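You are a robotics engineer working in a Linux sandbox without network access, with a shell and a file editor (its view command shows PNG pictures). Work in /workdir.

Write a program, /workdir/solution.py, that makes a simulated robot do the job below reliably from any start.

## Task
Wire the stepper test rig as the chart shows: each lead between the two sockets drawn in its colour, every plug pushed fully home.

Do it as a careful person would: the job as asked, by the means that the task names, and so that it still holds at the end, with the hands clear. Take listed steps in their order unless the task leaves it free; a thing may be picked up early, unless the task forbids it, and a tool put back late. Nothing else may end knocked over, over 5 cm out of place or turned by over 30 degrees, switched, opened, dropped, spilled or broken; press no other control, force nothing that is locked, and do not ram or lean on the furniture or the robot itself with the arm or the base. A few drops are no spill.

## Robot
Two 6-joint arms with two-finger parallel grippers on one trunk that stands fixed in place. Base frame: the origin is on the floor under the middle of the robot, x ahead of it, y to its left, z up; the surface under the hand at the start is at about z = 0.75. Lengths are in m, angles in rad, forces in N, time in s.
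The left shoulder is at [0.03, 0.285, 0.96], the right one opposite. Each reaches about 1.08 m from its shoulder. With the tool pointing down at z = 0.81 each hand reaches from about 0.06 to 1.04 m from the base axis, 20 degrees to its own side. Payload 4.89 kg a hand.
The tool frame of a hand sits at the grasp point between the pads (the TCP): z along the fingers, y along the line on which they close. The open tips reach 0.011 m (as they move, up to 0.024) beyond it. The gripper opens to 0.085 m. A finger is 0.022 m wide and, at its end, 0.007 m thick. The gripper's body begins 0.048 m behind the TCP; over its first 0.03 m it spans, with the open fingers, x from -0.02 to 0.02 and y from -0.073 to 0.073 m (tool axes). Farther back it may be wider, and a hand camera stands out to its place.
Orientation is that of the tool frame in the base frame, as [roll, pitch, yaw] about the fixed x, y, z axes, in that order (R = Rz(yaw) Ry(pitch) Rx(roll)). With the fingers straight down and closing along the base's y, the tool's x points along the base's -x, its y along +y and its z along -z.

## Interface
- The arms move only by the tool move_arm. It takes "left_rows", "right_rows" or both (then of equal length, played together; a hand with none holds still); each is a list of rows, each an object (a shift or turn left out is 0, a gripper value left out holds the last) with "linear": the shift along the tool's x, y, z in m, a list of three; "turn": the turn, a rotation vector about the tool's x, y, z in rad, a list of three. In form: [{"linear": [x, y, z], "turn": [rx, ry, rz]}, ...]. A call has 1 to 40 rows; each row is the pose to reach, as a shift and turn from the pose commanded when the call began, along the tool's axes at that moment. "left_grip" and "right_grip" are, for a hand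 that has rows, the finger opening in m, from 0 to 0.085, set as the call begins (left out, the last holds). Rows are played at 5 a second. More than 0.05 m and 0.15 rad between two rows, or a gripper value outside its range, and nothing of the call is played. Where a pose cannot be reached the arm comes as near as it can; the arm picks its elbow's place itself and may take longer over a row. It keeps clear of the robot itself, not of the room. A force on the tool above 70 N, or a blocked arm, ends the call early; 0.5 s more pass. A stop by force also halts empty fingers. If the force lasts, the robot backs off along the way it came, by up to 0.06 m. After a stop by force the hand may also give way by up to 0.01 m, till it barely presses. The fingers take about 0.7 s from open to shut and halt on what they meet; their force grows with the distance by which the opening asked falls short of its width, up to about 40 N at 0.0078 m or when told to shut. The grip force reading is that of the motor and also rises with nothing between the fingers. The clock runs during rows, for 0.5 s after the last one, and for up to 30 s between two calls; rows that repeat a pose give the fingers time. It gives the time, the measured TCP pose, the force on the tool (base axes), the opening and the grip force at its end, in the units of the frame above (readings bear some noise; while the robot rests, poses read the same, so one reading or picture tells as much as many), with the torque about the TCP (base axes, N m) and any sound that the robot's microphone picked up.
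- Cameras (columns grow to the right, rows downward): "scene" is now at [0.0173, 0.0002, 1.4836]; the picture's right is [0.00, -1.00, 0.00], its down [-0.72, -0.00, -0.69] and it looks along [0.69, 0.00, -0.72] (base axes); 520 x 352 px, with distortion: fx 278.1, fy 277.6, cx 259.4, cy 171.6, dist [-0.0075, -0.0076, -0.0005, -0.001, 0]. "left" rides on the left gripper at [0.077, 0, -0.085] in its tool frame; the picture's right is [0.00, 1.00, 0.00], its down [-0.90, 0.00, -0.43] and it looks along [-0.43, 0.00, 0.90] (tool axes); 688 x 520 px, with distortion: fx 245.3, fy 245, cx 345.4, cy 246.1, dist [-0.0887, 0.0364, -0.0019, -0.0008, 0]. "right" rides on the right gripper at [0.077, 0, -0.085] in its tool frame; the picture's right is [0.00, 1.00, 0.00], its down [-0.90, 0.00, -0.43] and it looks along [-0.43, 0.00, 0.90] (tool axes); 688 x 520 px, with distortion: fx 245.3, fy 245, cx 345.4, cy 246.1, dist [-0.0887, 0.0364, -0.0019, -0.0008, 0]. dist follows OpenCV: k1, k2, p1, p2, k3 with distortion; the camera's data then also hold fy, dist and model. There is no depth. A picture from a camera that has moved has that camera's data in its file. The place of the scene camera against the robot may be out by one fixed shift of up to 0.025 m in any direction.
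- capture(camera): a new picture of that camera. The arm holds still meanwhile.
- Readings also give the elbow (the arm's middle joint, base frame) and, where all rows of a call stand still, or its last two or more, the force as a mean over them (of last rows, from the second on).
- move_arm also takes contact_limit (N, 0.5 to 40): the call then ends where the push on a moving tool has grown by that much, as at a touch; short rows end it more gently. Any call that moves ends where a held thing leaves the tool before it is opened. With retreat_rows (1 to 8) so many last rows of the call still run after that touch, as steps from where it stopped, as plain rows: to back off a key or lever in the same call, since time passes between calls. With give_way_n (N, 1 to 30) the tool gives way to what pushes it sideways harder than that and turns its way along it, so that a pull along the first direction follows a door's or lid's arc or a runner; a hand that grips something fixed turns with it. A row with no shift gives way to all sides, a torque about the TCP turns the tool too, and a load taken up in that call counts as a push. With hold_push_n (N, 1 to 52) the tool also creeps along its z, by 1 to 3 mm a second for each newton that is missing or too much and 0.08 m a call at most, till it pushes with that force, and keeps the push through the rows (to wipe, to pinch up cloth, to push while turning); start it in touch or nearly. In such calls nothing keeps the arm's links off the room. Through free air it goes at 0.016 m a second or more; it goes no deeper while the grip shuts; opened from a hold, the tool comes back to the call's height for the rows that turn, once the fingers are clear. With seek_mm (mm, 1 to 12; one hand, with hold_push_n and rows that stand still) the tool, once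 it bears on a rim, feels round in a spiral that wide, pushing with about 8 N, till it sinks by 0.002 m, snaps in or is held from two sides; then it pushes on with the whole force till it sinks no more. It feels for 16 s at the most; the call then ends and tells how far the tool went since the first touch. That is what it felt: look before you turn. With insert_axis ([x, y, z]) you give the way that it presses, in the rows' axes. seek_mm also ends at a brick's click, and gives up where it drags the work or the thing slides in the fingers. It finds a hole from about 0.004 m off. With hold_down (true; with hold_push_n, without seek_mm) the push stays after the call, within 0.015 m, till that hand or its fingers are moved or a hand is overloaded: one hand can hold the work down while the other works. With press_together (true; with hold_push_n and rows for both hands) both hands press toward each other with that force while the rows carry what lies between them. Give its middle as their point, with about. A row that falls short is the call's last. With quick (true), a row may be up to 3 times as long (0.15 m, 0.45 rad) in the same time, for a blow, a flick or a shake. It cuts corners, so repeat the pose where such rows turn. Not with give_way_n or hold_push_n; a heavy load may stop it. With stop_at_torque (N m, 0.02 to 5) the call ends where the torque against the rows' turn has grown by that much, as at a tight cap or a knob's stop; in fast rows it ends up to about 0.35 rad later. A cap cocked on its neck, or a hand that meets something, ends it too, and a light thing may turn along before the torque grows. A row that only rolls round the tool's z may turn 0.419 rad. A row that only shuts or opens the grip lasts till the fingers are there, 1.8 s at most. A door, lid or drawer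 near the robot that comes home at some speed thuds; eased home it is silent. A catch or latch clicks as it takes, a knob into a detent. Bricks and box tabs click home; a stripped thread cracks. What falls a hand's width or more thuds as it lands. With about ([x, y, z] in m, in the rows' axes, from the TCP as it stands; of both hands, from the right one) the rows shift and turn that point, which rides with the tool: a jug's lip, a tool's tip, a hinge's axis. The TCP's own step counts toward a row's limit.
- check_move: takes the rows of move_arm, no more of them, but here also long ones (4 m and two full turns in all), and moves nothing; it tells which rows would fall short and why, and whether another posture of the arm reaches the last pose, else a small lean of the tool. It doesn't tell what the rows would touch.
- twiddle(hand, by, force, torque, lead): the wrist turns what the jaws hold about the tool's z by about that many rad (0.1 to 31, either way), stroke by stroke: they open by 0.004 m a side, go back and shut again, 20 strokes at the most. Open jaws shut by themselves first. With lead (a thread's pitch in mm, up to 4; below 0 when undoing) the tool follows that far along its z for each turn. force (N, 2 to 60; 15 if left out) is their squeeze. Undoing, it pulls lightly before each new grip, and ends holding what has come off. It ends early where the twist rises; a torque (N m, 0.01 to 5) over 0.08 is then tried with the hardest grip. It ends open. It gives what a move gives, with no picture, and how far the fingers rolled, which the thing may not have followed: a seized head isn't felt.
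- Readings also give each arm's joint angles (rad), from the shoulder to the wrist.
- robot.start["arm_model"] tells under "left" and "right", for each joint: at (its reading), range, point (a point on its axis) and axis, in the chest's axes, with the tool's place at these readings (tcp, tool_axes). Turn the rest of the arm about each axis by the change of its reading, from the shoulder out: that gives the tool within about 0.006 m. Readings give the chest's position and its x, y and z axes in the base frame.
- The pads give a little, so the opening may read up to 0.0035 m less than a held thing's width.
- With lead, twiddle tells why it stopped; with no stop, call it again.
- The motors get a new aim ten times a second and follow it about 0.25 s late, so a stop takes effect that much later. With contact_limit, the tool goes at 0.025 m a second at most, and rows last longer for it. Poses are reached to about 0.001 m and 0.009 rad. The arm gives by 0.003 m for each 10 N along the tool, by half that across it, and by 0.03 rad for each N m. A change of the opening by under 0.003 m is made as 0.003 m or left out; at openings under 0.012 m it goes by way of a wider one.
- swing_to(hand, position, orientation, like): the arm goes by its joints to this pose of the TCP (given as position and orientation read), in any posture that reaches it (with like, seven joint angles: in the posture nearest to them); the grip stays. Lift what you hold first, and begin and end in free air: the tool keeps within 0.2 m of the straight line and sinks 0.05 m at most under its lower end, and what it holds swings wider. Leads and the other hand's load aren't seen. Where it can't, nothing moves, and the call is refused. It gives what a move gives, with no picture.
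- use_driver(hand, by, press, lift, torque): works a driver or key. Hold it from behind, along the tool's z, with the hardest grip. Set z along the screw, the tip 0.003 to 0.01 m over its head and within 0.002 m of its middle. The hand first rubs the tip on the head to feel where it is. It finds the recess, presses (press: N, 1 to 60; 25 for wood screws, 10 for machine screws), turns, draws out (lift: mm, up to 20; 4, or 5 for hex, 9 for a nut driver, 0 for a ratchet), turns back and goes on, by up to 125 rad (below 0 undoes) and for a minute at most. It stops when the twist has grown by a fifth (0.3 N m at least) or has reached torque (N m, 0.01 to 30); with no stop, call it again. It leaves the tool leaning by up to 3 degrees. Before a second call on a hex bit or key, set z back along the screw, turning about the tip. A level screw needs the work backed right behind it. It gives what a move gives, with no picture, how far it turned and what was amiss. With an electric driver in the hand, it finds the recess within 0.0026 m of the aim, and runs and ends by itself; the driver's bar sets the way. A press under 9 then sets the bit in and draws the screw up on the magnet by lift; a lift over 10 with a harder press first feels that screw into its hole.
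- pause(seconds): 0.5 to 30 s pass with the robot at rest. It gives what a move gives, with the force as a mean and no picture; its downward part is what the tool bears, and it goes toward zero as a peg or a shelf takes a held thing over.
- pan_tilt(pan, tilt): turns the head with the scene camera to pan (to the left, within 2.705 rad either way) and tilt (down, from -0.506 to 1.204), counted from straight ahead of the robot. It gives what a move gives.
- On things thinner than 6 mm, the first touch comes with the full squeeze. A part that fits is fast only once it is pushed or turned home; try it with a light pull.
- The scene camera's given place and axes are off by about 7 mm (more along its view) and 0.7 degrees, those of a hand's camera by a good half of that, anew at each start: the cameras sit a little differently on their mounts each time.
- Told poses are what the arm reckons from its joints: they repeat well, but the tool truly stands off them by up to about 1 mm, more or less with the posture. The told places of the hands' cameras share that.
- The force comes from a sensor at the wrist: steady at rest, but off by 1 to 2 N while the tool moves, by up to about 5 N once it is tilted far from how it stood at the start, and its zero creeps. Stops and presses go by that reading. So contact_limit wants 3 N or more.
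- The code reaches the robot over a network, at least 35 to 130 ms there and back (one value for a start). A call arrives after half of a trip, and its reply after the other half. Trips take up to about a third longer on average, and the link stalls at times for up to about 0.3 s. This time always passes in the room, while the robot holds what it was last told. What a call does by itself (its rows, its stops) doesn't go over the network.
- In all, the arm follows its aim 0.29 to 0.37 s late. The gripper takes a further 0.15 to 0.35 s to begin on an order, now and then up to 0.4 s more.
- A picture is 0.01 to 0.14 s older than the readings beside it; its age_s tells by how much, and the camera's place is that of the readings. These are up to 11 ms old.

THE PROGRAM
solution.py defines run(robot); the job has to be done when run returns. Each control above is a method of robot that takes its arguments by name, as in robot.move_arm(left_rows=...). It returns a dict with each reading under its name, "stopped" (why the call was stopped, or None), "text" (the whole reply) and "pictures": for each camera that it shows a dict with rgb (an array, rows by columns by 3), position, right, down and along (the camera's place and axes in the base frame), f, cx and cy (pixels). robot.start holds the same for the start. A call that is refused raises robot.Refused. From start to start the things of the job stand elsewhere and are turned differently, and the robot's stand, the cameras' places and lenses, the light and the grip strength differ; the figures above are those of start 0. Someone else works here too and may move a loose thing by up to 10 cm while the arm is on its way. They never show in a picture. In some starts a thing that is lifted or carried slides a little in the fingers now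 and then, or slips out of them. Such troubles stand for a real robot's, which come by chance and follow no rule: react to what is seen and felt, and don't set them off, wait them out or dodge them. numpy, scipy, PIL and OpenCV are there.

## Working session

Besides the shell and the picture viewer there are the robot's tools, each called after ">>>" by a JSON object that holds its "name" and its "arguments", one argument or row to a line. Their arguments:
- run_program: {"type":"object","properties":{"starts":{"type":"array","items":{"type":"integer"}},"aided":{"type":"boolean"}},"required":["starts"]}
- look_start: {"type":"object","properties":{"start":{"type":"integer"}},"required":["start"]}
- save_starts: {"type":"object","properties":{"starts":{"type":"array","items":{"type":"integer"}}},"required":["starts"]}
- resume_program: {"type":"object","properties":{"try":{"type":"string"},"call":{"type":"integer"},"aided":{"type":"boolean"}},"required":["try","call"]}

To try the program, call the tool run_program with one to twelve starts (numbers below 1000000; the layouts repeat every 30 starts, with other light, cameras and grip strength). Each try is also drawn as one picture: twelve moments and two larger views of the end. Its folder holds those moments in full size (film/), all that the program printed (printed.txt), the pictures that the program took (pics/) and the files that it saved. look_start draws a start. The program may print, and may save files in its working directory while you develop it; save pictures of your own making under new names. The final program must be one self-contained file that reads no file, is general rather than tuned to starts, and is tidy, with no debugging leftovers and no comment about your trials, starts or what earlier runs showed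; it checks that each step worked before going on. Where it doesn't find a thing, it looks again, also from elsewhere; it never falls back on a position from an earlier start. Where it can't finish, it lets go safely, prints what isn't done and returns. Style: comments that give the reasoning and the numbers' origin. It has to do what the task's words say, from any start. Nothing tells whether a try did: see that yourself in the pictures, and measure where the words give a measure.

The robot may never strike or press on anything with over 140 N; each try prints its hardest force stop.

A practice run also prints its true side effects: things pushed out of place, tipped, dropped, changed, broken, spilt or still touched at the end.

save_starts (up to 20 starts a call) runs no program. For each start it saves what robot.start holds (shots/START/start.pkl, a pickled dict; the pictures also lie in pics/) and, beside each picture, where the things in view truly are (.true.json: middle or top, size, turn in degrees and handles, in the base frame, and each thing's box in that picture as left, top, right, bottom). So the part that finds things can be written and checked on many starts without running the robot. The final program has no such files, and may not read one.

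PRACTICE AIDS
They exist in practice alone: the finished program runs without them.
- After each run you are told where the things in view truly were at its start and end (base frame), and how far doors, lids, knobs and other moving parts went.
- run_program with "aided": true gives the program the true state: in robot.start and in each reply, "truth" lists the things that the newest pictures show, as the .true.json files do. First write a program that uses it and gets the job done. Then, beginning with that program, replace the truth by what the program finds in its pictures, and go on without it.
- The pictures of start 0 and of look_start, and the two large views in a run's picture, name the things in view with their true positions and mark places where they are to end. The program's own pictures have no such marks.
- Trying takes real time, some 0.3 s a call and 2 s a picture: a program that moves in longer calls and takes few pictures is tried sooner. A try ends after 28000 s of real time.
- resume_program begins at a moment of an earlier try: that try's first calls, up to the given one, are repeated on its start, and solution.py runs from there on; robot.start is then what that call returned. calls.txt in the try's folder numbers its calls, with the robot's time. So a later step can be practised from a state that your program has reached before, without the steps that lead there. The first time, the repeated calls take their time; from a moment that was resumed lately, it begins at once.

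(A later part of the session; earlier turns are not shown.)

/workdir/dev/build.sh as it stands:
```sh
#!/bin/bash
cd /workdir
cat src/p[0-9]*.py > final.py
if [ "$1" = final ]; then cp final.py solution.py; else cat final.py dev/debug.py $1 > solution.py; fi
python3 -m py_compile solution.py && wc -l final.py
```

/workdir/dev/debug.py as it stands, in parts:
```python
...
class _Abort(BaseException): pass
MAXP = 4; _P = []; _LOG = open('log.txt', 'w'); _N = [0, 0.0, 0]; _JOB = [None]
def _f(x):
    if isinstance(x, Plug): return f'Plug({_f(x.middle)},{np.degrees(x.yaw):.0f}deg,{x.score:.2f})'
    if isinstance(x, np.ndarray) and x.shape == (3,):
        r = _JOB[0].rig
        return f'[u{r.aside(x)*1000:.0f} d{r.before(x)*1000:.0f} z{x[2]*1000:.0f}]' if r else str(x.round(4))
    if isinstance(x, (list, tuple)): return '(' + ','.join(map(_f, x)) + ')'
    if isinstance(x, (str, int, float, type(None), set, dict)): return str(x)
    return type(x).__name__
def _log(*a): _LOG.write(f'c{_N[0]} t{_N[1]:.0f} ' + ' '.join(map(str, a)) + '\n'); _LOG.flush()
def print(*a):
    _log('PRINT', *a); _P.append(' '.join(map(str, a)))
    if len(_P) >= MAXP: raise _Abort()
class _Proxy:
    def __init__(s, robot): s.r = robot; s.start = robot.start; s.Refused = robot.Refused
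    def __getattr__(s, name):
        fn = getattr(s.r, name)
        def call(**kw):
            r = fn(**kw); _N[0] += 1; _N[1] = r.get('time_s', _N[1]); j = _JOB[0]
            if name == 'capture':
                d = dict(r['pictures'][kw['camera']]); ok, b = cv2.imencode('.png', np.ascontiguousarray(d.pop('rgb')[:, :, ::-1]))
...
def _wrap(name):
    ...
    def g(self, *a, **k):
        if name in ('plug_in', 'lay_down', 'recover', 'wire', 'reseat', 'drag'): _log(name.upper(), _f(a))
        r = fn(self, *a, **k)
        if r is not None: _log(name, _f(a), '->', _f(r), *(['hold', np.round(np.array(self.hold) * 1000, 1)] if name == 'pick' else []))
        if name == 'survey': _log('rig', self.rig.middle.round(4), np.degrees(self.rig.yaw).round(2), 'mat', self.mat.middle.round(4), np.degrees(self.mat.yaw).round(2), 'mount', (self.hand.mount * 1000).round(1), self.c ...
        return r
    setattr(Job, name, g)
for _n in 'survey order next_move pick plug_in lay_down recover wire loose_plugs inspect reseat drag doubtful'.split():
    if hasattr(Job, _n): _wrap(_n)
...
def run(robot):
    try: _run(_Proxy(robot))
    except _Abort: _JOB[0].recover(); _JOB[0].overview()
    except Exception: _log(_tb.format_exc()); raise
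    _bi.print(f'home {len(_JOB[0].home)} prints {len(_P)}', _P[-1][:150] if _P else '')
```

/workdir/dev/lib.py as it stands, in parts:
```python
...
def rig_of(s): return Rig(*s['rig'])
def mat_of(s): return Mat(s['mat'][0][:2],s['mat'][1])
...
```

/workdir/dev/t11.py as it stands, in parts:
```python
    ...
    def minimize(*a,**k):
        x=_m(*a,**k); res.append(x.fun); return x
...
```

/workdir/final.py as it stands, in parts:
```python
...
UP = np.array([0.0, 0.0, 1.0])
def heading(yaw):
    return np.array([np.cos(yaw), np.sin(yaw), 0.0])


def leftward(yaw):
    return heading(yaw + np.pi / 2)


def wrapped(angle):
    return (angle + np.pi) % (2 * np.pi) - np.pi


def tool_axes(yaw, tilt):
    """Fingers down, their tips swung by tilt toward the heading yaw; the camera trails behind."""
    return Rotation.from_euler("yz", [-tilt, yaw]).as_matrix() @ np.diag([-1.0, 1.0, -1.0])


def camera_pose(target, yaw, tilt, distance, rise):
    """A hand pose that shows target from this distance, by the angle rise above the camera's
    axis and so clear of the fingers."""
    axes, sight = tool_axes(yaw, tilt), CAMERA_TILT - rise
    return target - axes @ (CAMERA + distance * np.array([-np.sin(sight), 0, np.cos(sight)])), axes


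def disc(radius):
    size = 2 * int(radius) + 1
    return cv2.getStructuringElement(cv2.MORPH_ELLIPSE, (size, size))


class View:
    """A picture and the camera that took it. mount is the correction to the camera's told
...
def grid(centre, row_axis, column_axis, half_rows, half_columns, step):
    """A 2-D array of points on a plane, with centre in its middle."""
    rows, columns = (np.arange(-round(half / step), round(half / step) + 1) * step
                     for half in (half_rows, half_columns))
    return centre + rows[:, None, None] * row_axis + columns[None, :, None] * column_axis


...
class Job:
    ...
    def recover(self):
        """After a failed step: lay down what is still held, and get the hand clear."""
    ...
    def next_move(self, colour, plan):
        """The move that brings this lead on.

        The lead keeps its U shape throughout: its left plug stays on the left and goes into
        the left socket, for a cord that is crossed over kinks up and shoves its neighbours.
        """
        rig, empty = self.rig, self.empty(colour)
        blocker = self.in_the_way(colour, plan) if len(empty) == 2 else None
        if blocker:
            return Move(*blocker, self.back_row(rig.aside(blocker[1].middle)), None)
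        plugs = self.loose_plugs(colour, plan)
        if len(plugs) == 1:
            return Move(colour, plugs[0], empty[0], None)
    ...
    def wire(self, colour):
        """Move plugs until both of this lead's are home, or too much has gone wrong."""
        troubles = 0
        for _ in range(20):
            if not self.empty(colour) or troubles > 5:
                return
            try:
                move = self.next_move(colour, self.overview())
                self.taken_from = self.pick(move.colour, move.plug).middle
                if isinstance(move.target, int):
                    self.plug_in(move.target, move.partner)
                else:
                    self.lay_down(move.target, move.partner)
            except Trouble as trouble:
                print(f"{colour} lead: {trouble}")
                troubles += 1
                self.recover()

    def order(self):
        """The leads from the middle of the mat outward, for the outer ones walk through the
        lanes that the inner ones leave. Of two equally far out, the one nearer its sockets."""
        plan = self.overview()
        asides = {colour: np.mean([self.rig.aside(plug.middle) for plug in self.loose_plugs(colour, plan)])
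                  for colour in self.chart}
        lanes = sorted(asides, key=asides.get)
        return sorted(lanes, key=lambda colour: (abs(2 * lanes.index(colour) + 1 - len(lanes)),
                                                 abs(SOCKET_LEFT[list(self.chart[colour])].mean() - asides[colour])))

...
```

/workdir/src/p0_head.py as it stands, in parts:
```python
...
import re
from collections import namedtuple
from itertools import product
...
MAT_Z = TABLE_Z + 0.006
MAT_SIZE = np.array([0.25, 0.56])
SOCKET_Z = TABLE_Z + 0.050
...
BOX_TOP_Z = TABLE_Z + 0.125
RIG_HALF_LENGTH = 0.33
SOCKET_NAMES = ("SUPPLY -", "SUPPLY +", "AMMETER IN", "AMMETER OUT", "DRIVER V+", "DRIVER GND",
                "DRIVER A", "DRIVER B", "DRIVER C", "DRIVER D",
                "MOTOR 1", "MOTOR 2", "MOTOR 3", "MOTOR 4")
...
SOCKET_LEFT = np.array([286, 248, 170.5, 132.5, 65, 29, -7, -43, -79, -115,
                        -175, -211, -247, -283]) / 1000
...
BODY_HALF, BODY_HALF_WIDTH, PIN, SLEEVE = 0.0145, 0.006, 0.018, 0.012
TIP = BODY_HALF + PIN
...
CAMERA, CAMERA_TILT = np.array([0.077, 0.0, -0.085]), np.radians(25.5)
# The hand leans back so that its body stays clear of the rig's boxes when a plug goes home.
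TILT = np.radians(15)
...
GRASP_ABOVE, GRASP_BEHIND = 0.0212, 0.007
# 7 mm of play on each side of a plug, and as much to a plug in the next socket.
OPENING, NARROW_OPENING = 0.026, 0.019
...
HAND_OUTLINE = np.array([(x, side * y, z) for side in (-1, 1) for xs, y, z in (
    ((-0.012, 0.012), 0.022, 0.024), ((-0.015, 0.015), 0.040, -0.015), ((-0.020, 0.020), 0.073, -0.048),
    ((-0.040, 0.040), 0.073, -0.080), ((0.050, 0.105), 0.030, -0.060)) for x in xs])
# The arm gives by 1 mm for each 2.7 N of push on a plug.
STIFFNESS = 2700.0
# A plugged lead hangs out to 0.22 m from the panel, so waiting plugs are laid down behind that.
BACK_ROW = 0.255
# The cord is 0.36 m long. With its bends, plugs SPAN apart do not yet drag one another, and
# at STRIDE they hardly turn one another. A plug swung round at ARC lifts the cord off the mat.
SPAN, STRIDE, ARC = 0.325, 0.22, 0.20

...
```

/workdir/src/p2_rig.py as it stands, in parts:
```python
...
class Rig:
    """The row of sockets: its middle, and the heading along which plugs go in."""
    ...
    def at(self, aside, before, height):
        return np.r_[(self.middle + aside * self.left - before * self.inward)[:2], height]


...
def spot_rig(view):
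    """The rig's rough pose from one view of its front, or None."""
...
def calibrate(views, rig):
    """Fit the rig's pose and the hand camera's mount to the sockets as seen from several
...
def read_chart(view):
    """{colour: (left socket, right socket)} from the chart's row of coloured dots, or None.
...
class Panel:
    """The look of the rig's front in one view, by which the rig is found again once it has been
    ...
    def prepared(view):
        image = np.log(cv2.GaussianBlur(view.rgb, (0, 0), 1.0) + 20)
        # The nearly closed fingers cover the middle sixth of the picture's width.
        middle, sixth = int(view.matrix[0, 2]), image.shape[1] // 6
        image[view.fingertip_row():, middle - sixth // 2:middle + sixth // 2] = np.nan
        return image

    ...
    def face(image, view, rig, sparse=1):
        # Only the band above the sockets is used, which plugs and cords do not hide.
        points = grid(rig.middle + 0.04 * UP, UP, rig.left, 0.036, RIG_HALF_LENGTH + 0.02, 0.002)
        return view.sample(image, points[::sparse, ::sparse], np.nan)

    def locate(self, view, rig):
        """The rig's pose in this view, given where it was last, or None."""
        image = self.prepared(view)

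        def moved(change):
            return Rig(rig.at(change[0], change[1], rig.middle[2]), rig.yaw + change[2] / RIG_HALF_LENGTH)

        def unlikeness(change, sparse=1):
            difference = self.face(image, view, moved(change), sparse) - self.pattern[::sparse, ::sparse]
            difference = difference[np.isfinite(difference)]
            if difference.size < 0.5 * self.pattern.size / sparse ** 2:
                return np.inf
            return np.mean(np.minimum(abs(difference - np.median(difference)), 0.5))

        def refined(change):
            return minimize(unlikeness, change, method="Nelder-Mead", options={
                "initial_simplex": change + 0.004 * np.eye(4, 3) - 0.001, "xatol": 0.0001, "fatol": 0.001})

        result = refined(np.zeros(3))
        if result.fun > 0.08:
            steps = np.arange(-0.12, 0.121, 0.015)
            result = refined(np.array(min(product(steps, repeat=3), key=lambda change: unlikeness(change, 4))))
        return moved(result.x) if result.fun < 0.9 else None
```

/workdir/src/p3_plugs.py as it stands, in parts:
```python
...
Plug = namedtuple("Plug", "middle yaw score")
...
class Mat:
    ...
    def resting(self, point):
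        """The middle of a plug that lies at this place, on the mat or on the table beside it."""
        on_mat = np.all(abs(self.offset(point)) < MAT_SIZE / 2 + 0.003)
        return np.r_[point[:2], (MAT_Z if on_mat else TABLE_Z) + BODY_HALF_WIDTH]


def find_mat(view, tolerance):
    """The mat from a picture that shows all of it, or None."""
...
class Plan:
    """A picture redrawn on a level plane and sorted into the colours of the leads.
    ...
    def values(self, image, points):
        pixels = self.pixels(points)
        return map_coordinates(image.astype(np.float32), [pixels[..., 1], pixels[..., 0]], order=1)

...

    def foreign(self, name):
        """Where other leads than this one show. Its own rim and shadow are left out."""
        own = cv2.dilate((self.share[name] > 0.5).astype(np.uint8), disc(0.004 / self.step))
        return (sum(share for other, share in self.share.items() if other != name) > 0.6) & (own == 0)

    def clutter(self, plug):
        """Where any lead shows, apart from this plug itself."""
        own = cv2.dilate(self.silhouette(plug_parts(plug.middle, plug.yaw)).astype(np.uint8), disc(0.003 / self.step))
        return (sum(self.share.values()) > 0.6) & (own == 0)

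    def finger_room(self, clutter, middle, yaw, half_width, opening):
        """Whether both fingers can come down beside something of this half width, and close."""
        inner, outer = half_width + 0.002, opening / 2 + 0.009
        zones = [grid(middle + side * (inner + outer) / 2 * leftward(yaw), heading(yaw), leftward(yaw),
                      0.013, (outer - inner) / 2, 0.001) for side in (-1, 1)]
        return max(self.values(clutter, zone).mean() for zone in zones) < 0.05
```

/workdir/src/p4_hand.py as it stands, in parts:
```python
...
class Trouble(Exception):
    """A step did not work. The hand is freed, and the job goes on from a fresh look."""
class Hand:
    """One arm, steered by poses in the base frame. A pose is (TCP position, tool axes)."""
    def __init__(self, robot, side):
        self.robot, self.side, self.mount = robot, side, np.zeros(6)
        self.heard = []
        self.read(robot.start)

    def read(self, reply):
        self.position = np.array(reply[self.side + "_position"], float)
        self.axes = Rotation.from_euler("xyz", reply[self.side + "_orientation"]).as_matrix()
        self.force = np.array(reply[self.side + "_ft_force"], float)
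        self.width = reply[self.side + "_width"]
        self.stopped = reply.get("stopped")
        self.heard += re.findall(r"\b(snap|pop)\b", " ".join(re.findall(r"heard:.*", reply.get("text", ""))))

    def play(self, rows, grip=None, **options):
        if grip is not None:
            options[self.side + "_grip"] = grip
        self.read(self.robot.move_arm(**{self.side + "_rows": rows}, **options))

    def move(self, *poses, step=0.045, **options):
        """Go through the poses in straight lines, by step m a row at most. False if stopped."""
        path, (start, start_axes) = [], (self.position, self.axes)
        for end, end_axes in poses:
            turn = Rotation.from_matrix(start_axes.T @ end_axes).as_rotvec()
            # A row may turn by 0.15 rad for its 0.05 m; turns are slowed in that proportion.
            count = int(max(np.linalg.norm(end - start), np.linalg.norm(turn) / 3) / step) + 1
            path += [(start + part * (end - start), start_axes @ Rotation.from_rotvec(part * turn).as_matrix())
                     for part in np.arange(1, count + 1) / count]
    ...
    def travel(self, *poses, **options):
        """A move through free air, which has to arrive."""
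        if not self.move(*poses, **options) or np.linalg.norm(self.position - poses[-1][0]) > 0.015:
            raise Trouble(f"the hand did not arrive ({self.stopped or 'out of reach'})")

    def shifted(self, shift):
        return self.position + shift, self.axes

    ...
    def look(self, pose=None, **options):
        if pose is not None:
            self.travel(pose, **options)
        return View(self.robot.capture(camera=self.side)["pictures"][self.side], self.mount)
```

```bash
cd /workdir && cp -r src src_v1 && python3 - <<'E'
p='src/p2_rig.py'; s=open(p).read()
a=s.index('    def locate(self, view, rig):')
s=s[:a]+'''    def locate(self, view, rig):
        """The rig's likeliest pose in this view, given where it was last, and whether that is sure."""
        image = self.prepared(view)

        def moved(change):
            return Rig(rig.at(change[0], change[1], rig.middle[2]), rig.yaw + change[2] / RIG_HALF_LENGTH)

        def unlikeness(change, sparse=1):
            difference = self.face(image, view, moved(change), sparse) - self.pattern[::sparse, ::sparse]
            difference = difference[np.isfinite(difference)]
            if difference.size < 0.4 * self.pattern.size / sparse ** 2:
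                return 1.0
            return np.mean(np.minimum(abs(difference - np.median(difference)), 0.5))

        def refined(change):
            return minimize(unlikeness, change, method="Nelder-Mead", options={
                "initial_simplex": change + 0.004 * np.eye(4, 3) - 0.001, "xatol": 0.0001, "fatol": 0.001})

        # Noise, shade and the plugs' reflections make up to 0.05; a wrong pose makes 0.12 or more.
        result = refined(np.zeros(3))
        if result.fun > 0.08:
            steps = np.arange(-0.12, 0.121, 0.015)
            result = refined(np.array(min(product(steps, repeat=3), key=lambda change: unlikeness(change, 4))))
        return moved(result.x), result.fun <= 0.08


'''
open(p,'w').write(s)

p='src/p0_head.py'; s=open(p).read()
a=s.index("# The hand leans back so that"); b=s.index("# 7 mm of play")
s=s[:a]+'''# The hand leans back by TILT, so that its body stays clear of the rig's boxes when a plug goes
# home; LEAST_TILT still leaves 5 mm. Other leans, in order of choice, serve at the arm's limits.
TILT, LEAST_TILT = np.radians([15, 5])
TILTS = np.radians([15, 20, 25, 10, 5, 0, -5, -10, -15, -20])
# The fingertips clear the mat by about 1.5 mm with the TCP this far above a plug's axis.
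# Holding the plug 7 mm behind its middle leaves 5 mm between the fingers and the panel.
GRASP_ABOVE, GRASP_BEHIND = 0.0212, 0.007
# The wrist lies this far behind the TCP. Near the table it can be this near to the shoulder's
# upright axis and this far from it, and turn the hand this far aside (found with check_move).
WRIST, WRIST_RANGE, MOST_YAW = 0.242, (0.282, 0.915), np.radians(110)
'''+s[b:]
s=s.replace("((-0.040, 0.040), 0.073, -0.080), ((0.050, 0.105), 0.030, -0.060)) for x in xs])","((-0.020, 0.020), 0.073, -0.078), ((-0.040, 0.040), 0.040, -0.080), ((0.050, 0.105), 0.030, -0.060))\n    for x in xs])")
s=s.replace('''BACK_ROW = 0.255
''','''BACK_ROW = 0.255
# A plug laid more than this behind its partner is turned askew by the bend of the cord.
BACK_STEP = 0.09
''')
open(p,'w').write(s)

p='src/p3_plugs.py'; s=open(p).read()
a=s.index("    def foreign(self, name):"); b=s.index("    def clutter(self, plug):")
s=s[:a]+'''    def clearance(self, name):
        """For each place, the distance to the nearest other lead than this one."""
        own = cv2.dilate((self.share[name] > 0.5).astype(np.uint8), disc(0.004 / self.step))
        foreign = (sum(share for other, share in self.share.items() if other != name) > 0.6) & (own == 0)
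        # A cord fills nearly half of a 9 mm square, a speck of noise much less.
        foreign = cv2.blur(foreign.astype(np.float32), (round(0.009 / self.step),) * 2) > 0.2
        return cv2.distanceTransform((~foreign).astype(np.uint8), cv2.DIST_L2, 5) * self.step

    def stray_end(self, name, known):
        """Where to seek a plug of this lead that was not recognised, the known ones aside: at
        the thickest part of the lead, or else where its cord runs off the mat."""
        share = self.share[name] * (abs(self.mat.offset(self.points)) < MAT_SIZE / 2 + 0.08).all(-1)
        for plug in known:
            share[np.linalg.norm(self.points - plug.middle, axis=2) < 0.03] = 0
        # So blurred, a cord reaches 0.5 and a plug's body 0.95.
        thickness = cv2.GaussianBlur(share, (0, 0), 0.003 / self.step)
        if thickness.max() < 0.7:
            ahead, aside = self.mat.offset(self.points).transpose(2, 0, 1)
            outside = np.maximum(-ahead - MAT_SIZE[0] / 2, abs(aside) - MAT_SIZE[1] / 2)
            thickness = np.where(thickness > 0.3, outside, -1.0)
        return self.points[np.unravel_index(thickness.argmax(), thickness.shape)]

    def cord_holds(self, name, near):
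        """The (middle, yaw) of straight stretches of this cord that have room for the fingers on
        both sides, the nearest to this place first."""
        offsets = grid(np.zeros(3), self.axes[1], self.axes[0], 0.025, 0.025, self.step)
        taken, holds = ((sum(self.share.values()) > 0.6) | ~self.seen).astype(np.float32), []

        def mean(image, zone):
            return cv2.filter2D(image, -1, (zone / zone.sum()).astype(np.float32))

        for yaw in np.arange(16) * np.pi / 16:
            along, across = abs(offsets @ heading(yaw)), abs(offsets @ leftward(yaw))
            line = mean(self.share[name], (along < 0.012) & (across < 0.0012))
            beside = mean(taken, (along < 0.013) & (across > 0.005) & (across < NARROW_OPENING / 2 + 0.008))
            holds += [(middle, yaw) for middle in self.points[(line > 0.65) & (beside < 0.02)]]
        return sorted(holds, key=lambda hold: np.linalg.norm(hold[0] - near))

'''+s[b:]
s=s.replace('''    def finger_room(self, clutter, middle, yaw, half_width, opening):
        """Whether both fingers can come down beside something of this half width, and close."""
        inner, outer = half_width + 0.002, opening / 2 + 0.009
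        zones = [grid(middle + side * (inner + outer) / 2 * leftward(yaw), heading(yaw), leftward(yaw),
                      0.013, (outer - inner) / 2, 0.001) for side in (-1, 1)]
''','''    def finger_room(self, clutter, plug, opening):
        """Whether both fingers can come down beside this plug, and close."""
        inner, outer = BODY_HALF_WIDTH + 0.002, opening / 2 + 0.009
        ahead, left = heading(plug.yaw), leftward(plug.yaw)
        zones = [grid(plug.middle + side * (inner + outer) / 2 * left, ahead, left, 0.013, (outer - inner) / 2, 0.001)
                 for side in (-1, 1)]
''')
open(p,'w').write(s)

p='src/p4_hand.py'; s=open(p).read()
s=s.replace('''        self.heard = []
        self.read(robot.start)
''','''        start = robot.start
        self.shoulder = np.array(start["chest position"]) \\
            + np.array(start["arm_model"][side]["point"][0]) @ np.array(start["chest axes"])
        self.heard = []
        self.read(start)
''')
s=s.replace('''        self.read(self.robot.move_arm(**{self.side + "_rows": rows}, **options))
''','''        try:
            self.read(self.robot.move_arm(**{self.side + "_rows": rows}, **options))
        except self.robot.Refused as refusal:
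            raise Trouble(f"a move was refused ({refusal})") from None

    def reaches(self, pose, slack=0.0):
        position, axes = pose
        distance = np.linalg.norm((position - WRIST * axes[:, 2] - self.shoulder)[:2])
        return WRIST_RANGE[0] + slack < distance < WRIST_RANGE[1] - slack
''')
open(p,'w').write(s)
E
cat > src/p5_job.py <<'E'
# ---------------------------------------------------------------- handling plugs

class Hold(namedtuple("Hold", "tilt behind above")):
    """A hold on a plug: the hand's lean, and how far the TCP is behind its middle and above it."""

    def pose(self, middle, yaw):
        """The hand's pose that goes with this pose of the plug."""
        return middle - self.behind * heading(yaw) + self.above * UP, tool_axes(yaw, self.tilt)


# Beyond the usual leans the TCP shifts, so that the pads still meet the middle of the body.
HOLDS = [Hold(tilt, GRASP_BEHIND + GRASP_ABOVE * (np.tan(tilt) - np.tan(np.clip(tilt, 0, TILT))), GRASP_ABOVE)
         for tilt in TILTS]


def first_found(attempts, what):
    for result in attempts:
        if result is not None:
            return result
    raise Trouble(f"cannot find {what}")


class Bench:
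    """The robot at the bench: what it has measured there, and what it can do with one plug."""

    def __init__(self, robot):
        self.robot, self.hand = robot, Hand(robot, "right")
        self.mat = self.rig = self.panel = self.hold = None
        self.chart = {}
        # How far to the left of their measured places the sockets turned out to be.
        self.felt = []
        # The force reading just before a push, and the places where a cord has been gripped.
        self.unloaded, self.tugged = np.zeros(3), []

    # ------------------------------------------------------------ looking

    def scene_views(self):
        yield View(self.robot.start["pictures"]["scene"])
        for pan, tilt in ((0.0, 0.8), (-0.4, 0.8), (0.4, 0.8), (0.0, 1.1), (0.0, 0.5)):
            self.robot.pan_tilt(pan=pan, tilt=tilt)
            yield View(self.robot.capture(camera="scene")["pictures"]["scene"])

    def survey(self):
        """Find the mat, read the chart, and measure the rig."""
        hand = self.hand
        # The right arm reaches every socket, so the left one only has to keep out of its way.
        Hand(self.robot, "left").travel((np.array([0.40, 0.62, 1.12]), tool_axes(0, 0)))
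        self.mat = mat = first_found((find_mat(view, 0.06) for view in self.scene_views()), "the mat")
        ahead, left = mat.axes
        # The rig stands about 0.2 m beyond the mat's middle, and the chart 0.2 m behind that.
        row = mat.middle + 0.19 * ahead + (SOCKET_Z - MAT_Z) * UP
        chart = mat.middle + 0.41 * ahead + 0.275 * UP
        shifts = ((0.0, 0.0), (0.03, 0.0), (0.03, 0.06), (0.03, -0.06), (0.08, 0.0))
        self.chart = first_found((read_chart(hand.look(camera_pose(
            chart + aside * left, mat.yaw, 0.84, 0.29 + back, 0.14))) for back, aside in shifts), "the chart")
        self.rig, hand.mount = first_found(
            (self.measure_rig(row + aside * left, 0.22 + back) for back, aside in shifts), "the sockets")
        self.mat = first_found((find_mat(hand.look((mat.middle + 0.06 * ahead + height * UP, tool_axes(mat.yaw, 0))),
                                         0.02) for height in (0.26, 0.32)), "the mat")
        self.panel = Panel(self.look_down(self.rig), self.rig)

    def measure_rig(self, row, distance):
        """The rig's pose and the camera's mount from a front view and five more, or None."""
        front = self.hand.look(camera_pose(row, self.mat.yaw, 0.73, distance, 0.21))
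        rig = spot_rig(front)
        if rig is None:
            return None
        # Views from both sides and from above, mirrored so that their errors cancel.
        others = [self.hand.look(camera_pose(rig.middle + aside * rig.left, rig.yaw + turn, tilt, 0.23, 0.21))
                  for aside, turn, tilt in ((-0.15, 0.55, 0.45), (-0.15, -0.55, 0.45), (0.0, 0.0, 0.25),
                                            (0.15, 0.55, 0.45), (0.15, -0.55, 0.45))]
        return calibrate([front] + others, rig)

    def look_down(self, rig, aside=0.0, height=0.27):
        return self.hand.look((rig.at(aside, 0.135, MAT_Z + height), tool_axes(rig.yaw, 0)), grip=OPENING)

    def table_plan(self, view, aside=0.0):
        """A plan of the table from the panel to its near edge."""
        return Plan(view, self.rig, self.mat, self.rig.at(aside, 0.19, MAT_Z), 0.19, 0.40, 0.001)

    def overview(self):
        """A plan of the whole mat. Rig and mat are both loose, so both are found anew."""
        rig = self.rig
        for _ in range(4):
            view = self.look_down(rig)
            rig, sure = self.panel.locate(view, rig)
            if sure:
                # Less than 1.5 mm is the noise of this measurement.
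                if np.linalg.norm(rig.sockets - self.rig.sockets, axis=1).max() > 0.0015:
                    self.rig = rig
                self.mat = find_mat(view, 0.012) or self.mat
                return self.table_plan(view)
        raise Trouble("cannot find the rig again")

    def loose_plugs(self, colour, count, plan):
        """Up to count loose plugs of this lead, from left to right. Those that the overview
        does not show are sought from nearer by."""
        plugs = plan.plugs(colour, count)
        for aside in (0.0, 0.2, -0.2):
            if len(plugs) >= count:
                break
            nearer = self.table_plan(self.look_down(self.rig, aside, 0.18), aside)
            plugs += [new for new in nearer.plugs(colour, count)
                      if all(np.linalg.norm(new.middle - old.middle) > 0.012 for old in plugs)]
        plugs = sorted(plugs, key=lambda plug: -plug.score)[:count]
        return sorted(plugs, key=lambda plug: -self.rig.aside(plug.middle))

    def look_closely(self, point):
        """A fine plan of this place's surroundings."""
        rig = self.rig
        poses = (camera_pose(point, rig.yaw, tilt, 0.17, 0.30) for tilt in TILTS)
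        # The hand itself stays 0.06 m from the panel.
        poses = ((position - rig.inward * max(0.06 - rig.before(position), 0), axes) for position, axes in poses)
        view = self.hand.look(first_found(filter(self.hand.reaches, poses), "a place to look from"))
        return Plan(view, rig, self.mat, point, 0.07, 0.07, 0.0005)

    # ------------------------------------------------------------ what the hand can do

    def possible(self, pose, slack=0.0):
        """Whether the arm reaches this pose with the hand 5 mm or more from the rig's boxes."""
        points, margin = pose[0] + HAND_OUTLINE @ pose[1].T, 0.005 + slack
        inside = (self.rig.before(points) < margin) & (points[:, 2] < BOX_TOP_Z + margin) \
            & (abs(self.rig.aside(points)) < RIG_HALF_LENGTH + margin)
        return self.hand.reaches(pose, slack) and not inside.any()

    def hold_for(self, plug, target, slack=0.0):
        """The best hold that serves both where the plug lies and at its target, which is a
        socket's number or a place on the mat. None if there is none."""
        rig, to_socket = self.rig, isinstance(target, int)
        goal = rig.sockets[target] - BODY_HALF * rig.inward if to_socket else target
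        if abs(wrapped(plug.yaw - rig.yaw)) > MOST_YAW:
            return None
        return next((hold for hold in HOLDS if (hold.tilt >= LEAST_TILT or not to_socket)
                     and self.possible(hold.pose(plug.middle, plug.yaw), slack)
                     and self.hand.reaches(hold.pose(goal, rig.yaw))), None)

    # ------------------------------------------------------------ picking up and laying down

    def held_middle(self, yaw):
        return self.hand.position + self.hold.behind * heading(yaw) - self.hold.above * UP

    def holds_plug(self):
        # The pads give by up to 3.5 mm; a cord caught beside the plug would add 4 mm.
        return 0.0085 < self.hand.width < 0.0140

    def check_hold(self):
        if not self.holds_plug():
            raise Trouble("the plug is not in the fingers")

    def descend(self, pose, opening):
        """Bring the open fingers down to this pose, or as far as they go freely."""
        position, axes = pose
        self.hand.travel((position + 0.06 * UP, axes), (position + 0.02 * UP, axes), grip=opening)
        self.hand.move(pose, contact_limit=6)

    def pick(self, colour, expected, target):
        """Look closely at a loose plug, and take a hold on it that suits its target."""
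        hand, plan = self.hand, self.look_closely(expected.middle)
        plug = min(plan.plugs(colour, 2), key=lambda plug: np.linalg.norm(plug.middle - expected.middle), default=None)
        # From so near, a plug scores over 0.8, and a bight of raised cord less than 0.6.
        if plug is None or plug.score < 0.6 or np.linalg.norm(plug.middle - expected.middle) > 0.015:
            raise Trouble(f"the {colour} plug is not where it seemed to be")
        hold, clutter = self.hold_for(plug, target), plan.clutter(plug)
        opening = next((width for width in (OPENING, NARROW_OPENING) if plan.finger_room(clutter, plug, width)), None)
        if hold is None or opening is None:
            raise Trouble(f"there is no room to grip the {colour} plug")
        self.descend(hold.pose(plug.middle, plug.yaw), opening)
        offset = plug.middle - hand.position
        if -offset[2] > GRASP_ABOVE + 0.003:
            raise Trouble("something lies under the fingers")
        hand.grip(0.0)
        self.check_hold()
        self.hold = Hold(hold.tilt, offset @ heading(plug.yaw), -offset[2])

    def carry(self, middle, lowest, partner=None):
        """Bring the held plug over to middle, turning it to face the rig and keeping it at the
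        height lowest or more. Round a loose partner it swings in an arc like a skipping rope's,
        which lifts the cord over the neighbouring plugs instead of ploughing through them."""
        hand = self.hand
        yaw = np.arctan2(-hand.axes[1, 0], -hand.axes[0, 0])
        start, poses = self.held_middle(yaw), []
        for part in np.linspace(0, 1, 6):
            point = start + part * (middle - start)
            point[2] = lowest
            if partner is not None:
                point[2] = max(lowest, partner[2] + np.sqrt(max(ARC ** 2 - np.sum((point - partner)[:2] ** 2), 0)))
            poses.append(self.hold.pose(point, yaw + part * wrapped(self.rig.yaw - yaw)))
        hand.travel(*poses, self.hold.pose(middle, self.rig.yaw), step=0.03)
        self.check_hold()

    def let_go(self):
        """Open the fingers, and draw them off along their own length."""
        hand, self.hold = self.hand, None
        hand.grip(OPENING)
        hand.move(hand.shifted(-0.07 * hand.axes[:, 2]), step=0.025)

    def lay_down(self, middle):
        self.carry(middle + 0.012 * UP, middle[2] + 0.03)
        self.hand.move(self.hold.pose(middle, self.rig.yaw), contact_limit=6)
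        self.let_go()

    def cord_hold(self, plan, colour, near, end):
        """A hand pose that grips this cord close to near, and the cord's heading toward its
        end. A place that was gripped before has not helped, and is passed over."""
        for middle, yaw in plan.cord_holds(colour, near):
            if any(np.linalg.norm(middle - old) < 0.015 for old in self.tugged[-3:]):
                continue
            yaw += np.pi * ((end - middle) @ heading(yaw) < 0)
            hand_yaw = yaw + np.pi * (abs(wrapped(yaw - self.rig.yaw)) > MOST_YAW)
            # Upright fingers pinch a thin cord best.
            poses = (Hold(tilt, 0.0, GRASP_ABOVE).pose(middle, hand_yaw) for tilt in sorted(TILTS, key=abs))
            pose = next(filter(self.possible, poses), None)
            if pose is not None:
                return middle, yaw, pose
        raise Trouble(f"there is no room to grip the {colour} cord")

    def tug(self, colour, plan, end, near, place):
        """Lift a plug that cannot be gripped by its cord, so that it dangles, and trail it down
        at place. end is where the plug is, and near where the cord is best gripped."""
        hand, rig = self.hand, self.rig
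        spot, _, _ = self.cord_hold(plan, colour, near, end)
        try:
            middle, yaw, (position, axes) = self.cord_hold(self.look_closely(spot), colour, spot, end)
        finally:
            self.tugged.append(spot)
        # The fingertips go down till they touch, and then just clear of the ground.
        self.descend((position - 0.008 * UP, axes), NARROW_OPENING)
        hand.move(hand.shifted(0.0015 * UP))
        hand.grip(0.0)
        if not 0.001 < hand.width < 0.007:
            raise Trouble(f"the {colour} cord is not in the fingers")
        # The plug comes to face the rig, or to lie sideways if the wrist cannot turn so far.
        askew = wrapped(yaw - rig.yaw)
        final = rig.yaw + np.sign(askew) * np.pi / 2 * (abs(askew) > MOST_YAW)
        turned = Rotation.from_euler("z", final - yaw).as_matrix() @ axes
        length, grip = np.linalg.norm(end - middle), hand.position - middle
        dangling = grip + (min(length, 0.1) + 0.04) * UP
        # A cord that comes taut stops the hand before it can pull a plug out of its socket.
        hand.move((middle + dangling, axes), (place + dangling, turned),
                  (place - length * heading(final) + grip + 0.008 * UP, turned), step=0.02, contact_limit=5)
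        self.let_go()

    # ------------------------------------------------------------ plugging in

    def mouth(self, socket):
        """Where a plug's middle is when its pin is about to enter this socket."""
        return self.rig.at(SOCKET_LEFT[socket] + np.median(self.felt[-5:] or [0.0]), TIP, SOCKET_Z)

    def depth(self):
        """How far the held plug's pin has gone past the sockets' mouths."""
        return TIP - self.rig.before(self.held_middle(self.rig.yaw))

    def push(self, depth, limit):
        """Push the held plug toward this depth until the force has grown by limit, then take the
        load off the arm, or the fingers would spring against the panel when they open."""
        hand, inward = self.hand, self.rig.inward
        hand.move(hand.shifted((depth - self.depth()) * inward), step=0.004, contact_limit=limit)
        load = (self.unloaded - hand.force) @ inward
        if load > 3:
            hand.move(hand.shifted(-load / STIFFNESS * inward))

    def regrip(self):
        """A plug that has scraped over the rim sits askew in the fingers, and jams. Let go of it,
        so that the socket straightens it, and take it again with the hand right in line."""
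        hand, rig = self.hand, self.rig
        hand.grip(NARROW_OPENING)
        hand.move(hand.shifted((SOCKET_Z + GRASP_ABOVE - hand.position[2]) * UP))
        hand.grip(0.0)
        self.check_hold()
        self.hold = self.hold._replace(above=hand.position[2] - SOCKET_Z)
        # Across its length the hand is twice as stiff.
        hand.move(hand.shifted((hand.force - self.unloaded) @ rig.left / (2 * STIFFNESS) * rig.left))

    def plug_in(self, socket, partner):
        hand, rig = self.hand, self.rig
        # The plug passes over those already home, and comes down 10 mm short of the panel.
        self.carry(self.mouth(socket) - 0.010 * rig.inward, SOCKET_Z + 0.035, partner)
        hand.travel(self.hold.pose(self.mouth(socket) - 0.006 * rig.inward, rig.yaw))
        self.unloaded = hand.force
        hand.heard.clear()
        # In line, the pin slides in with 4 to 8 N; more than that means it has met the rim.
        self.push(0.011, 9)
        if self.depth() < 0.007:
            hand.play([{"linear": [0.0, 0.0, 0.0]}] * 2, hold_push_n=11, seek_mm=5,
                      insert_axis=(rig.inward @ hand.axes).tolist())
            if self.depth() > 0.007:
                self.regrip()
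        # It snaps home at about 14 N. From about 22 N on the whole rig begins to slide.
        for limit in (19, 21, 25):
            if "snap" in hand.heard or self.depth() < 0.007:
                break
            if limit > 19:
                self.regrip()
            self.push(PIN + 0.008, limit)
        if "snap" not in hand.heard:
            hand.move(hand.shifted(-(self.depth() + 0.010) * rig.inward), step=0.01)
            raise Trouble(f"the plug did not snap into {SOCKET_NAMES[socket]}")
        self.felt.append(rig.aside(hand.position) - SOCKET_LEFT[socket])
        self.let_go()

    def seated(self, socket):
        """Whether there is a plug in this socket that is fully home, once it has been pushed
        harder than it takes to snap in. One that gives is gripped and pushed again."""
        hand, rig = self.hand, self.rig
        home = self.mouth(socket) + PIN * rig.inward
        hold = first_found((hold for hold in HOLDS if hand.reaches(hold.pose(home, rig.yaw))), "a way to the socket")
        # Gripped 3 mm farther back than usual, so that the fingers cannot bear on the panel.
        hold = hold._replace(behind=hold.behind + 0.003)
        firm = False
        for _ in range(3):
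            self.descend(hold.pose(home, rig.yaw), OPENING)
            self.unloaded = hand.force
            hand.grip(0.0)
            if self.holds_plug():
                self.hold = hold
                before = self.depth()
                self.push(before + 18 / STIFFNESS, 19)
                firm = self.depth() - before < 0.0025
            present = self.holds_plug()
            self.let_go()
            if firm or not present:
                break
        return firm


E
cat > src/p6_plan.py <<'E'
# ---------------------------------------------------------------- the job

# A plug goes to its target, a socket's number or a place on the mat. other is where the lead's
# other end is, if known. plug is None if it cannot be made out.
Move = namedtuple("Move", "colour plug target other")


class Job(Bench):
    """Which plug goes where, and when."""

    def __init__(self, robot):
        super().__init__(robot)
        self.home = set()
        # For each lead: its failed moves since the last good one, and how often it has made way.
        self.misses, self.made_way = Counter(), Counter()

    def empty(self, colour):
        return [socket for socket in self.chart[colour] if socket not in self.home]

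    def other_end(self, colour, plug, plugs):
        """Where the lead's other plug is, loose or home, or None."""
        ends = [other.middle for other in plugs if other is not plug] \
            + [self.rig.sockets[socket] - BODY_HALF * self.rig.inward for socket in self.chart[colour]
               if socket in self.home]
        return ends[0] if ends else None

    def back_row(self, aside):
        """How far before the panel the back row is at this offset. It stays 0.035 m inside the
        mat's near edge, so that the plugs outweigh the loop of cord that hangs over the table's."""
        return BACK_ROW - max(0.035 - MAT_SIZE[0] / 2 - self.mat.offset(self.rig.at(aside, BACK_ROW, MAT_Z))[0], 0)

    def free_places(self, plan, colour, aside, before, other):
        """Places on the mat where this lead's plug would have room and its cord would reach,
        the nearest to the given one first."""
        rig = self.rig
        places = np.array([rig.at(left, self.back_row(left) - nearer, MAT_Z + BODY_HALF_WIDTH)
                           for left in aside + np.arange(-60, 61) * 0.01 for nearer in np.arange(14) * 0.01])
        clearance = plan.clearance(colour)
        room = np.minimum(*(plan.values(clearance, places - back * rig.inward) for back in (0.0, 0.02)))
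        # A finger reaches 0.02 m from the plug's axis.
        good = (room > 0.024) & (abs(self.mat.offset(places)) < MAT_SIZE / 2).all(1)
        if other is not None:
            apart = np.linalg.norm(places - other, axis=1)
            good &= (apart > 0.035) & (apart < SPAN - 0.04)
        # More room is worth a little distance, for plugs are often turned after they are laid.
        cost = np.hypot(rig.aside(places) - aside, rig.before(places) - before) + 0.5 * np.maximum(0.05 - room, 0)
        return places[good][np.argsort(cost[good])]

    def shift(self, plan, colour, plug, other, aside, before, suits):
        """The move that lays a plug at the free place nearest to the given one that suits, or None.
        It stays on its side of a loose partner."""
        rig, both_loose = self.rig, len(self.empty(colour)) == 2 and other is not None
        for place in self.free_places(plan, colour, aside, before, other):
            crosses = both_loose and (rig.aside(place) - rig.aside(other)) * (rig.aside(plug.middle) - rig.aside(other)) < 0
            if not crosses and suits(place) and self.hold_for(plug, place, SLACK):
                return Move(colour, plug, place, other)
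        return None

    def draw_back(self, plan, colour, plug, other, before):
        rig = self.rig
        aside, least = rig.aside(plug.middle), rig.before(plug.middle) + 0.02
        return self.shift(plan, colour, plug, other, aside, before,
                          lambda place: rig.before(place) > least and abs(rig.aside(place) - aside) < 0.06)

    def make_way(self, colour, plan):
        """Moves that draw back the loose plugs which this lead would hang over."""
        rig, ends = self.rig, SOCKET_LEFT[list(self.chart[colour])]
        for lead in self.chart:
            if lead == colour or not self.empty(lead) or self.made_way[lead] >= 7:
                continue
            plugs = sorted(plan.plugs(lead, len(self.empty(lead))), key=lambda plug: rig.before(plug.middle))
            if not any(ends.min() - 0.035 < rig.aside(plug.middle) < ends.max() + 0.035 for plug in plugs):
                continue
            for plug in plugs:
                row = self.back_row(rig.aside(plug.middle))
                if rig.before(plug.middle) < row - 0.03:
                    yield self.draw_back(plan, lead, plug, self.other_end(lead, plug, plugs),
                                         min(row, rig.before(plugs[-1].middle) + BACK_STEP))

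    def make_ready(self, plan, colour, plug, other, socket):
        """The move to a place from which the hand can take this plug on to its socket."""
        rig = self.rig
        return self.shift(plan, colour, plug, other, rig.aside(plug.middle), max(rig.before(plug.middle), 0.15),
                          lambda place: self.hold_for(Plug(place, rig.yaw, 1.0), socket, 3 * SLACK))

    def moves_for_one(self, colour, plan, plug):
        socket, other = self.empty(colour)[0], self.other_end(colour, plug, [])
        if self.hold_for(plug, socket, SLACK):
            yield Move(colour, plug, socket, other)
        yield self.make_ready(plan, colour, plug, other, socket)
        yield Move(colour, plug, None, other)

    def moves_for_two(self, colour, plan, plugs):
        """The lead keeps its U shape throughout: its left plug stays on the left and goes into
        the left socket, for a cord that is crossed over kinks up and shoves its neighbours."""
        rig, sockets = self.rig, self.empty(colour)
        others = [plugs[1].middle, plugs[0].middle]
        asides, wanted = [rig.aside(plug.middle) for plug in plugs], SOCKET_LEFT[sockets]
        # For each plug, if it went in now: how far it would be from the other, and on which side.
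        spans = [np.linalg.norm(rig.sockets[sockets[i]] - BODY_HALF * rig.inward - others[i]) for i in (0, 1)]
        uncrossed = [wanted[0] - asides[1] > 0.04, asides[0] - wanted[1] > 0.04]
        ready = [self.hold_for(plugs[i], sockets[i], SLACK) for i in (0, 1)]
        for i in np.argsort(spans):
            if uncrossed[i] and spans[i] < SPAN and ready[i]:
                # The other plug will be turned sideways, and then needs room for the hand's width.
                if rig.before(others[i]) < 0.10:
                    yield self.draw_back(plan, colour, plugs[1 - i], plugs[i].middle, 0.125)
                yield Move(colour, plugs[i], sockets[i], others[i])
        # Too far: walk. The leading plug steps ahead, if possible past the other's socket; when
        # it can get no farther, the trailing one closes up.
        way = np.sign(wanted.mean() - np.mean(asides))
        lead, trail = (0, 1) if way > 0 else (1, 0)
        goal = way * min(way * wanted[trail] + 0.07, way * asides[trail] + STRIDE)
        for i, aside in ((lead, goal), (trail, asides[lead] - way * 0.07)):
            if way * (aside - asides[i]) > 0.05:
                yield self.shift(plan, colour, plugs[i], others[i], aside, BACK_ROW,
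                                 lambda place: way * (rig.aside(place) - asides[i]) > 0.04)
        for i in (lead, trail):
            if not ready[i]:
                yield self.make_ready(plan, colour, plugs[i], others[i], sockets[i])
        # No room to walk: the leading plug goes in and draws the other after it.
        yield Move(colour, plugs[lead], sockets[lead] if ready[lead] else None, others[lead])

    def next_move(self, colour, plan):
        """The best move that brings this lead on. Where a plug cannot be gripped, the move's
        target is None."""
        count = len(self.empty(colour))
        move = next(filter(None, self.make_way(colour, plan)), None) if count == 2 else None
        if move:
            self.made_way[move.colour] += 1
            return move
        plugs = self.loose_plugs(colour, count, plan)
        if len(plugs) < count:
            return Move(colour, None, None, self.other_end(colour, None, plugs))
        return next(filter(None, self.moves_for_two(colour, plan, plugs) if count == 2
                           else self.moves_for_one(colour, plan, plugs[0])))

    def spare_place(self, plan, move, end):
        """A free place for a plug that is now at end, in the middle of the mat's depth."""
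        places = self.free_places(plan, move.colour, self.rig.aside(end), 0.18, move.other)
        return places[0] if len(places) else self.mat.resting(self.rig.at(self.rig.aside(end), 0.18, MAT_Z))

    def perform(self, move, plan):
        colour, plug, target, other = move
        if plug is None:
            end = plan.stray_end(colour, other)
            self.tug(colour, plan, end, end, self.spare_place(plan, move, end))
        elif target is None or self.misses[colour] >= 2:
            self.tug(colour, plan, plug.middle, plug.middle - TIP * heading(plug.yaw),
                     self.spare_place(plan, move, plug.middle))
        elif isinstance(target, int):
            self.pick(colour, plug, target)
            try:
                self.plug_in(target, other if len(self.empty(colour)) == 2 else None)
            except Trouble:
                if self.holds_plug():
                    self.lay_down(self.spare_place(plan, move, self.rig.sockets[target]))
                raise
            self.home.add(target)
        else:
            self.pick(colour, plug, target)
            self.lay_down(target)

    def wire(self, colour):
        """Move plugs until both of this lead's are home, or too much has gone wrong."""
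        troubles = 0
        for _ in range(25):
            if not self.empty(colour) or troubles >= 8:
                return
            lead = colour
            try:
                plan = self.overview()
                move = self.next_move(colour, plan)
                lead = move.colour
                self.perform(move, plan)
                self.misses[lead] = 0
            except Trouble as trouble:
                print(f"{lead} lead: {trouble}")
                troubles += 1
                # Two tries at the plug, then two at its cord, and so on in turn.
                self.misses[lead] = (self.misses[lead] + 1) % 4
                self.let_go()

    def order(self):
        """The leads from the middle of the mat outward, for the outer ones walk through the
        lanes that the inner ones leave. Of two equally far out, the one nearer its sockets."""
        plan = self.overview()
        on_mat = (abs(self.mat.offset(plan.points)) < MAT_SIZE / 2 - 0.004).all(-1)
        asides = {}
        for colour in self.chart:
            seen = self.rig.aside(plan.points[on_mat & (plan.share[colour] > 0.7)])
            asides[colour] = np.median(seen) if len(seen) else 1.0
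        lanes = sorted(asides, key=asides.get)
        return sorted(lanes, key=lambda colour: (abs(2 * lanes.index(colour) + 1 - len(lanes)),
                                                 abs(SOCKET_LEFT[list(self.chart[colour])].mean() - asides[colour])))

    def inspect(self):
        """Try every plug by hand, since handling one lead can pull at another."""
        self.overview()
        for socket in sorted(self.home):
            if not self.seated(socket):
                print(f"no plug is home in {SOCKET_NAMES[socket]} any more")
                self.home.remove(socket)

    def work(self):
        self.survey()
        order = self.order()
        for _ in range(3):
            for colour in 2 * order:
                self.wire(colour)
            self.inspect()
            if len(self.home) == len(SOCKET_NAMES):
                break


def run(robot):
    job = Job(robot)
    try:
        job.work()
    except Trouble as trouble:
        print(f"Giving up: {trouble}.")
    job.let_go()
    missing = [name for socket, name in enumerate(SOCKET_NAMES) if socket not in job.home]
    print("Not done: no plug is home in " + ", ".join(missing) + "." if missing else "All seven leads are home.")
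E
python3 - <<'E'
p='/workdir/src/p0_head.py'; s=open(p).read()
s=s.replace("from collections import namedtuple","from collections import Counter, namedtuple")
s=s.replace("# 7 mm of play","# Moves are planned with this to spare, as a plug's place in the overview is less exact.\nSLACK = 0.003\n# 7 mm of play")
open(p,'w').write(s)
p='/workdir/src/p3_plugs.py'; s=open(p).read()
s=s.replace('''    def stray_end(self, name, known):
        """Where to seek a plug of this lead that was not recognised, the known ones aside: at
        the thickest part of the lead, or else where its cord runs off the mat."""''','''    def stray_end(self, name, other):
        """Where to seek a plug of this lead that was not recognised, apart from its other end:
        at the thickest part of the lead, or else where its cord runs off the mat."""''')
s=s.replace('''        for plug in known:
            share[np.linalg.norm(self.points - plug.middle, axis=2) < 0.03] = 0
''','''        if other is not None:
            share[np.linalg.norm((self.points - other)[..., :2], axis=2) < 0.04] = 0
''')
open(p,'w').write(s)
p='/workdir/dev/debug.py'; s=open(p).read()
s=s.replace("('plug_in', 'lay_down', 'recover', 'wire', 'reseat', 'drag')","('plug_in', 'lay_down', 'wire', 'tug', 'inspect')")
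s=s.replace("if r is not None: _log(name, _f(a), '->', _f(r), *(['hold', np.round(np.array(self.hold) * 1000, 1)] if name == 'pick' else []))",
 "if name == 'pick': _log('pick tilt', round(np.degrees(self.hold.tilt)), np.round(np.array(self.hold[1:]) * 1000, 1))\n        elif r is not None: _log(name, _f(a[:1]), '->', _f(r))")
s=s.replace("'survey order next_move pick plug_in lay_down recover wire loose_plugs inspect reseat drag doubtful'","'survey order next_move pick plug_in lay_down wire loose_plugs inspect tug seated'")
s=s.replace("_JOB[0].recover(); _JOB[0].overview()","_JOB[0].let_go(); _JOB[0].overview()").replace("MAXP = 4","MAXP = 9")
s=s.replace("if isinstance(x, (str, int,","if isinstance(x, (str, int, np.bool_,")
s=s.replace("_bi.print(f'home {len(_JOB[0].home)} prints {len(_P)}', _P[-1][:150] if _P else '')","_bi.print(f'home {len(_JOB[0].home)} prints {len(_P)}', _P[0][:90] if _P else '')")
open(p,'w').write(s)
E
dev/build.sh
cat > dev/t13.py <<'E'
exec(open('dev/lib.py').read())
# t13.py run:idx:colour ... : the planner's move for a logged overview
import pickle
class R: start=pickle.load(open('shots/1/start.pkl','rb'))
def job_of(s):
    j=Job(R); j.rig=rig_of(s); j.mat=mat_of(s); j.home=set(s['home'])
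    j.chart={'black': (0, 5), 'red': (1, 2), 'orange': (3, 4), 'yellow': (8, 11), 'green': (7, 12), 'blue': (6, 10), 'white': (9, 13)}
    return j
def f(j,x):
    if isinstance(x,Plug): return f(j,x.middle)+'%.0f'%np.degrees(x.yaw)
    if isinstance(x,np.ndarray): return '[u%.0f d%.0f]'%(j.rig.aside(x)*1000,j.rig.before(x)*1000)
    return str(x)
if __name__=='__main__':
  for a in sys.argv[1:]:
    r,i,c=a.split(':'); s=load(r)[int(i)]; j=job_of(s); plan=j.table_plan(view(s)); t=time.time()
    j.loose_plugs=lambda c,n,p: sorted(p.plugs(c,n),key=lambda q:-j.rig.aside(q.middle))
    if c=='order': j.overview=lambda: plan; print(j.order()); continue
    m=j.next_move(c,plan); h=m.plug and m.target is not None and j.hold_for(m.plug,m.target)
    print(a,*[f(j,x) for x in m],'tilt',h and round(np.degrees(h.tilt)),'%.1fs'%(time.time()-t))
E
python3 dev/t13.py 009_start1:8:order 009_start3:8:order 009_start0:8:order 009_start1:9:red 009_start1:21:white 009_start1:25:white 009_start3:17:red 009_start3:19:red 009_start5:41:orange 009_start5:43:orange 009_start5:37:black 009_start5:33:yellow 009_start4:35:yellow
```

```text
1240 final.py
['red', 'black', 'white', 'yellow', 'orange', 'blue', 'green']
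['red', 'black', 'white', 'yellow', 'orange', 'blue', 'green']
['black', 'white', 'red', 'yellow', 'orange', 'blue', 'green']
009_start1:9:red black [u159 d79]1 [u159 d173] [u202 d79] tilt 15 0.6s
009_start1:21:white orange [u-177 d81]-0 [u-177 d172] [u-135 d82] tilt 15 1.0s
009_start1:25:white orange [u-179 d83]-1 [u-179 d202] [u-134 d107] tilt 15 1.0s
009_start3:17:red red [u7 d79]-0 [u7 d121] [u49 d78] tilt 15 4.2s
009_start3:19:red red [u14 d69]-49 2 [u248 d15] tilt 15 0.5s
009_start5:41:orange orange [u-149 d238]-6 [u2 d255] [u-218 d235] tilt 15 1.6s
009_start5:43:orange orange [u-218 d235]-15 [u-67 d255] [u3 d253] tilt 15 1.6s
009_start5:37:black black [u117 d249]-28 5 [u173 d253] tilt 15 2.2s
009_start5:33:yellow yellow [u88 d93]-1 [u88 d125] [u46 d96] tilt 15 3.2s
009_start4:35:yellow yellow [u87 d75]72 8 [u-211 d14] tilt 15 0.6s
```

```bash
cd /workdir && python3 - <<'E'
p='/workdir/src/p6_plan.py'; s=open(p).read()
a=s.index("        on_mat = (abs(self.mat.offset(plan.points))"); b=s.index("        lanes = sorted(asides")
s=s[:a]+'''        asides = {colour: np.mean([self.rig.aside(plug.middle) for plug in plan.plugs(colour, 2)] or [1.0])
                  for colour in self.chart}
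'''+s[b:]
open(p,'w').write(s)
E
dev/build.sh; python3 dev/t13.py 009_start1:8:order 009_start3:8:order 009_start0:8:order; python3 -m pyflakes final.py
```

```text
1237 final.py
['red', 'white', 'yellow', 'black', 'orange', 'blue', 'green']
['red', 'white', 'yellow', 'black', 'orange', 'blue', 'green']
['red', 'white', 'yellow', 'black', 'orange', 'blue', 'green']
python3.13: No module named pyflakes
```

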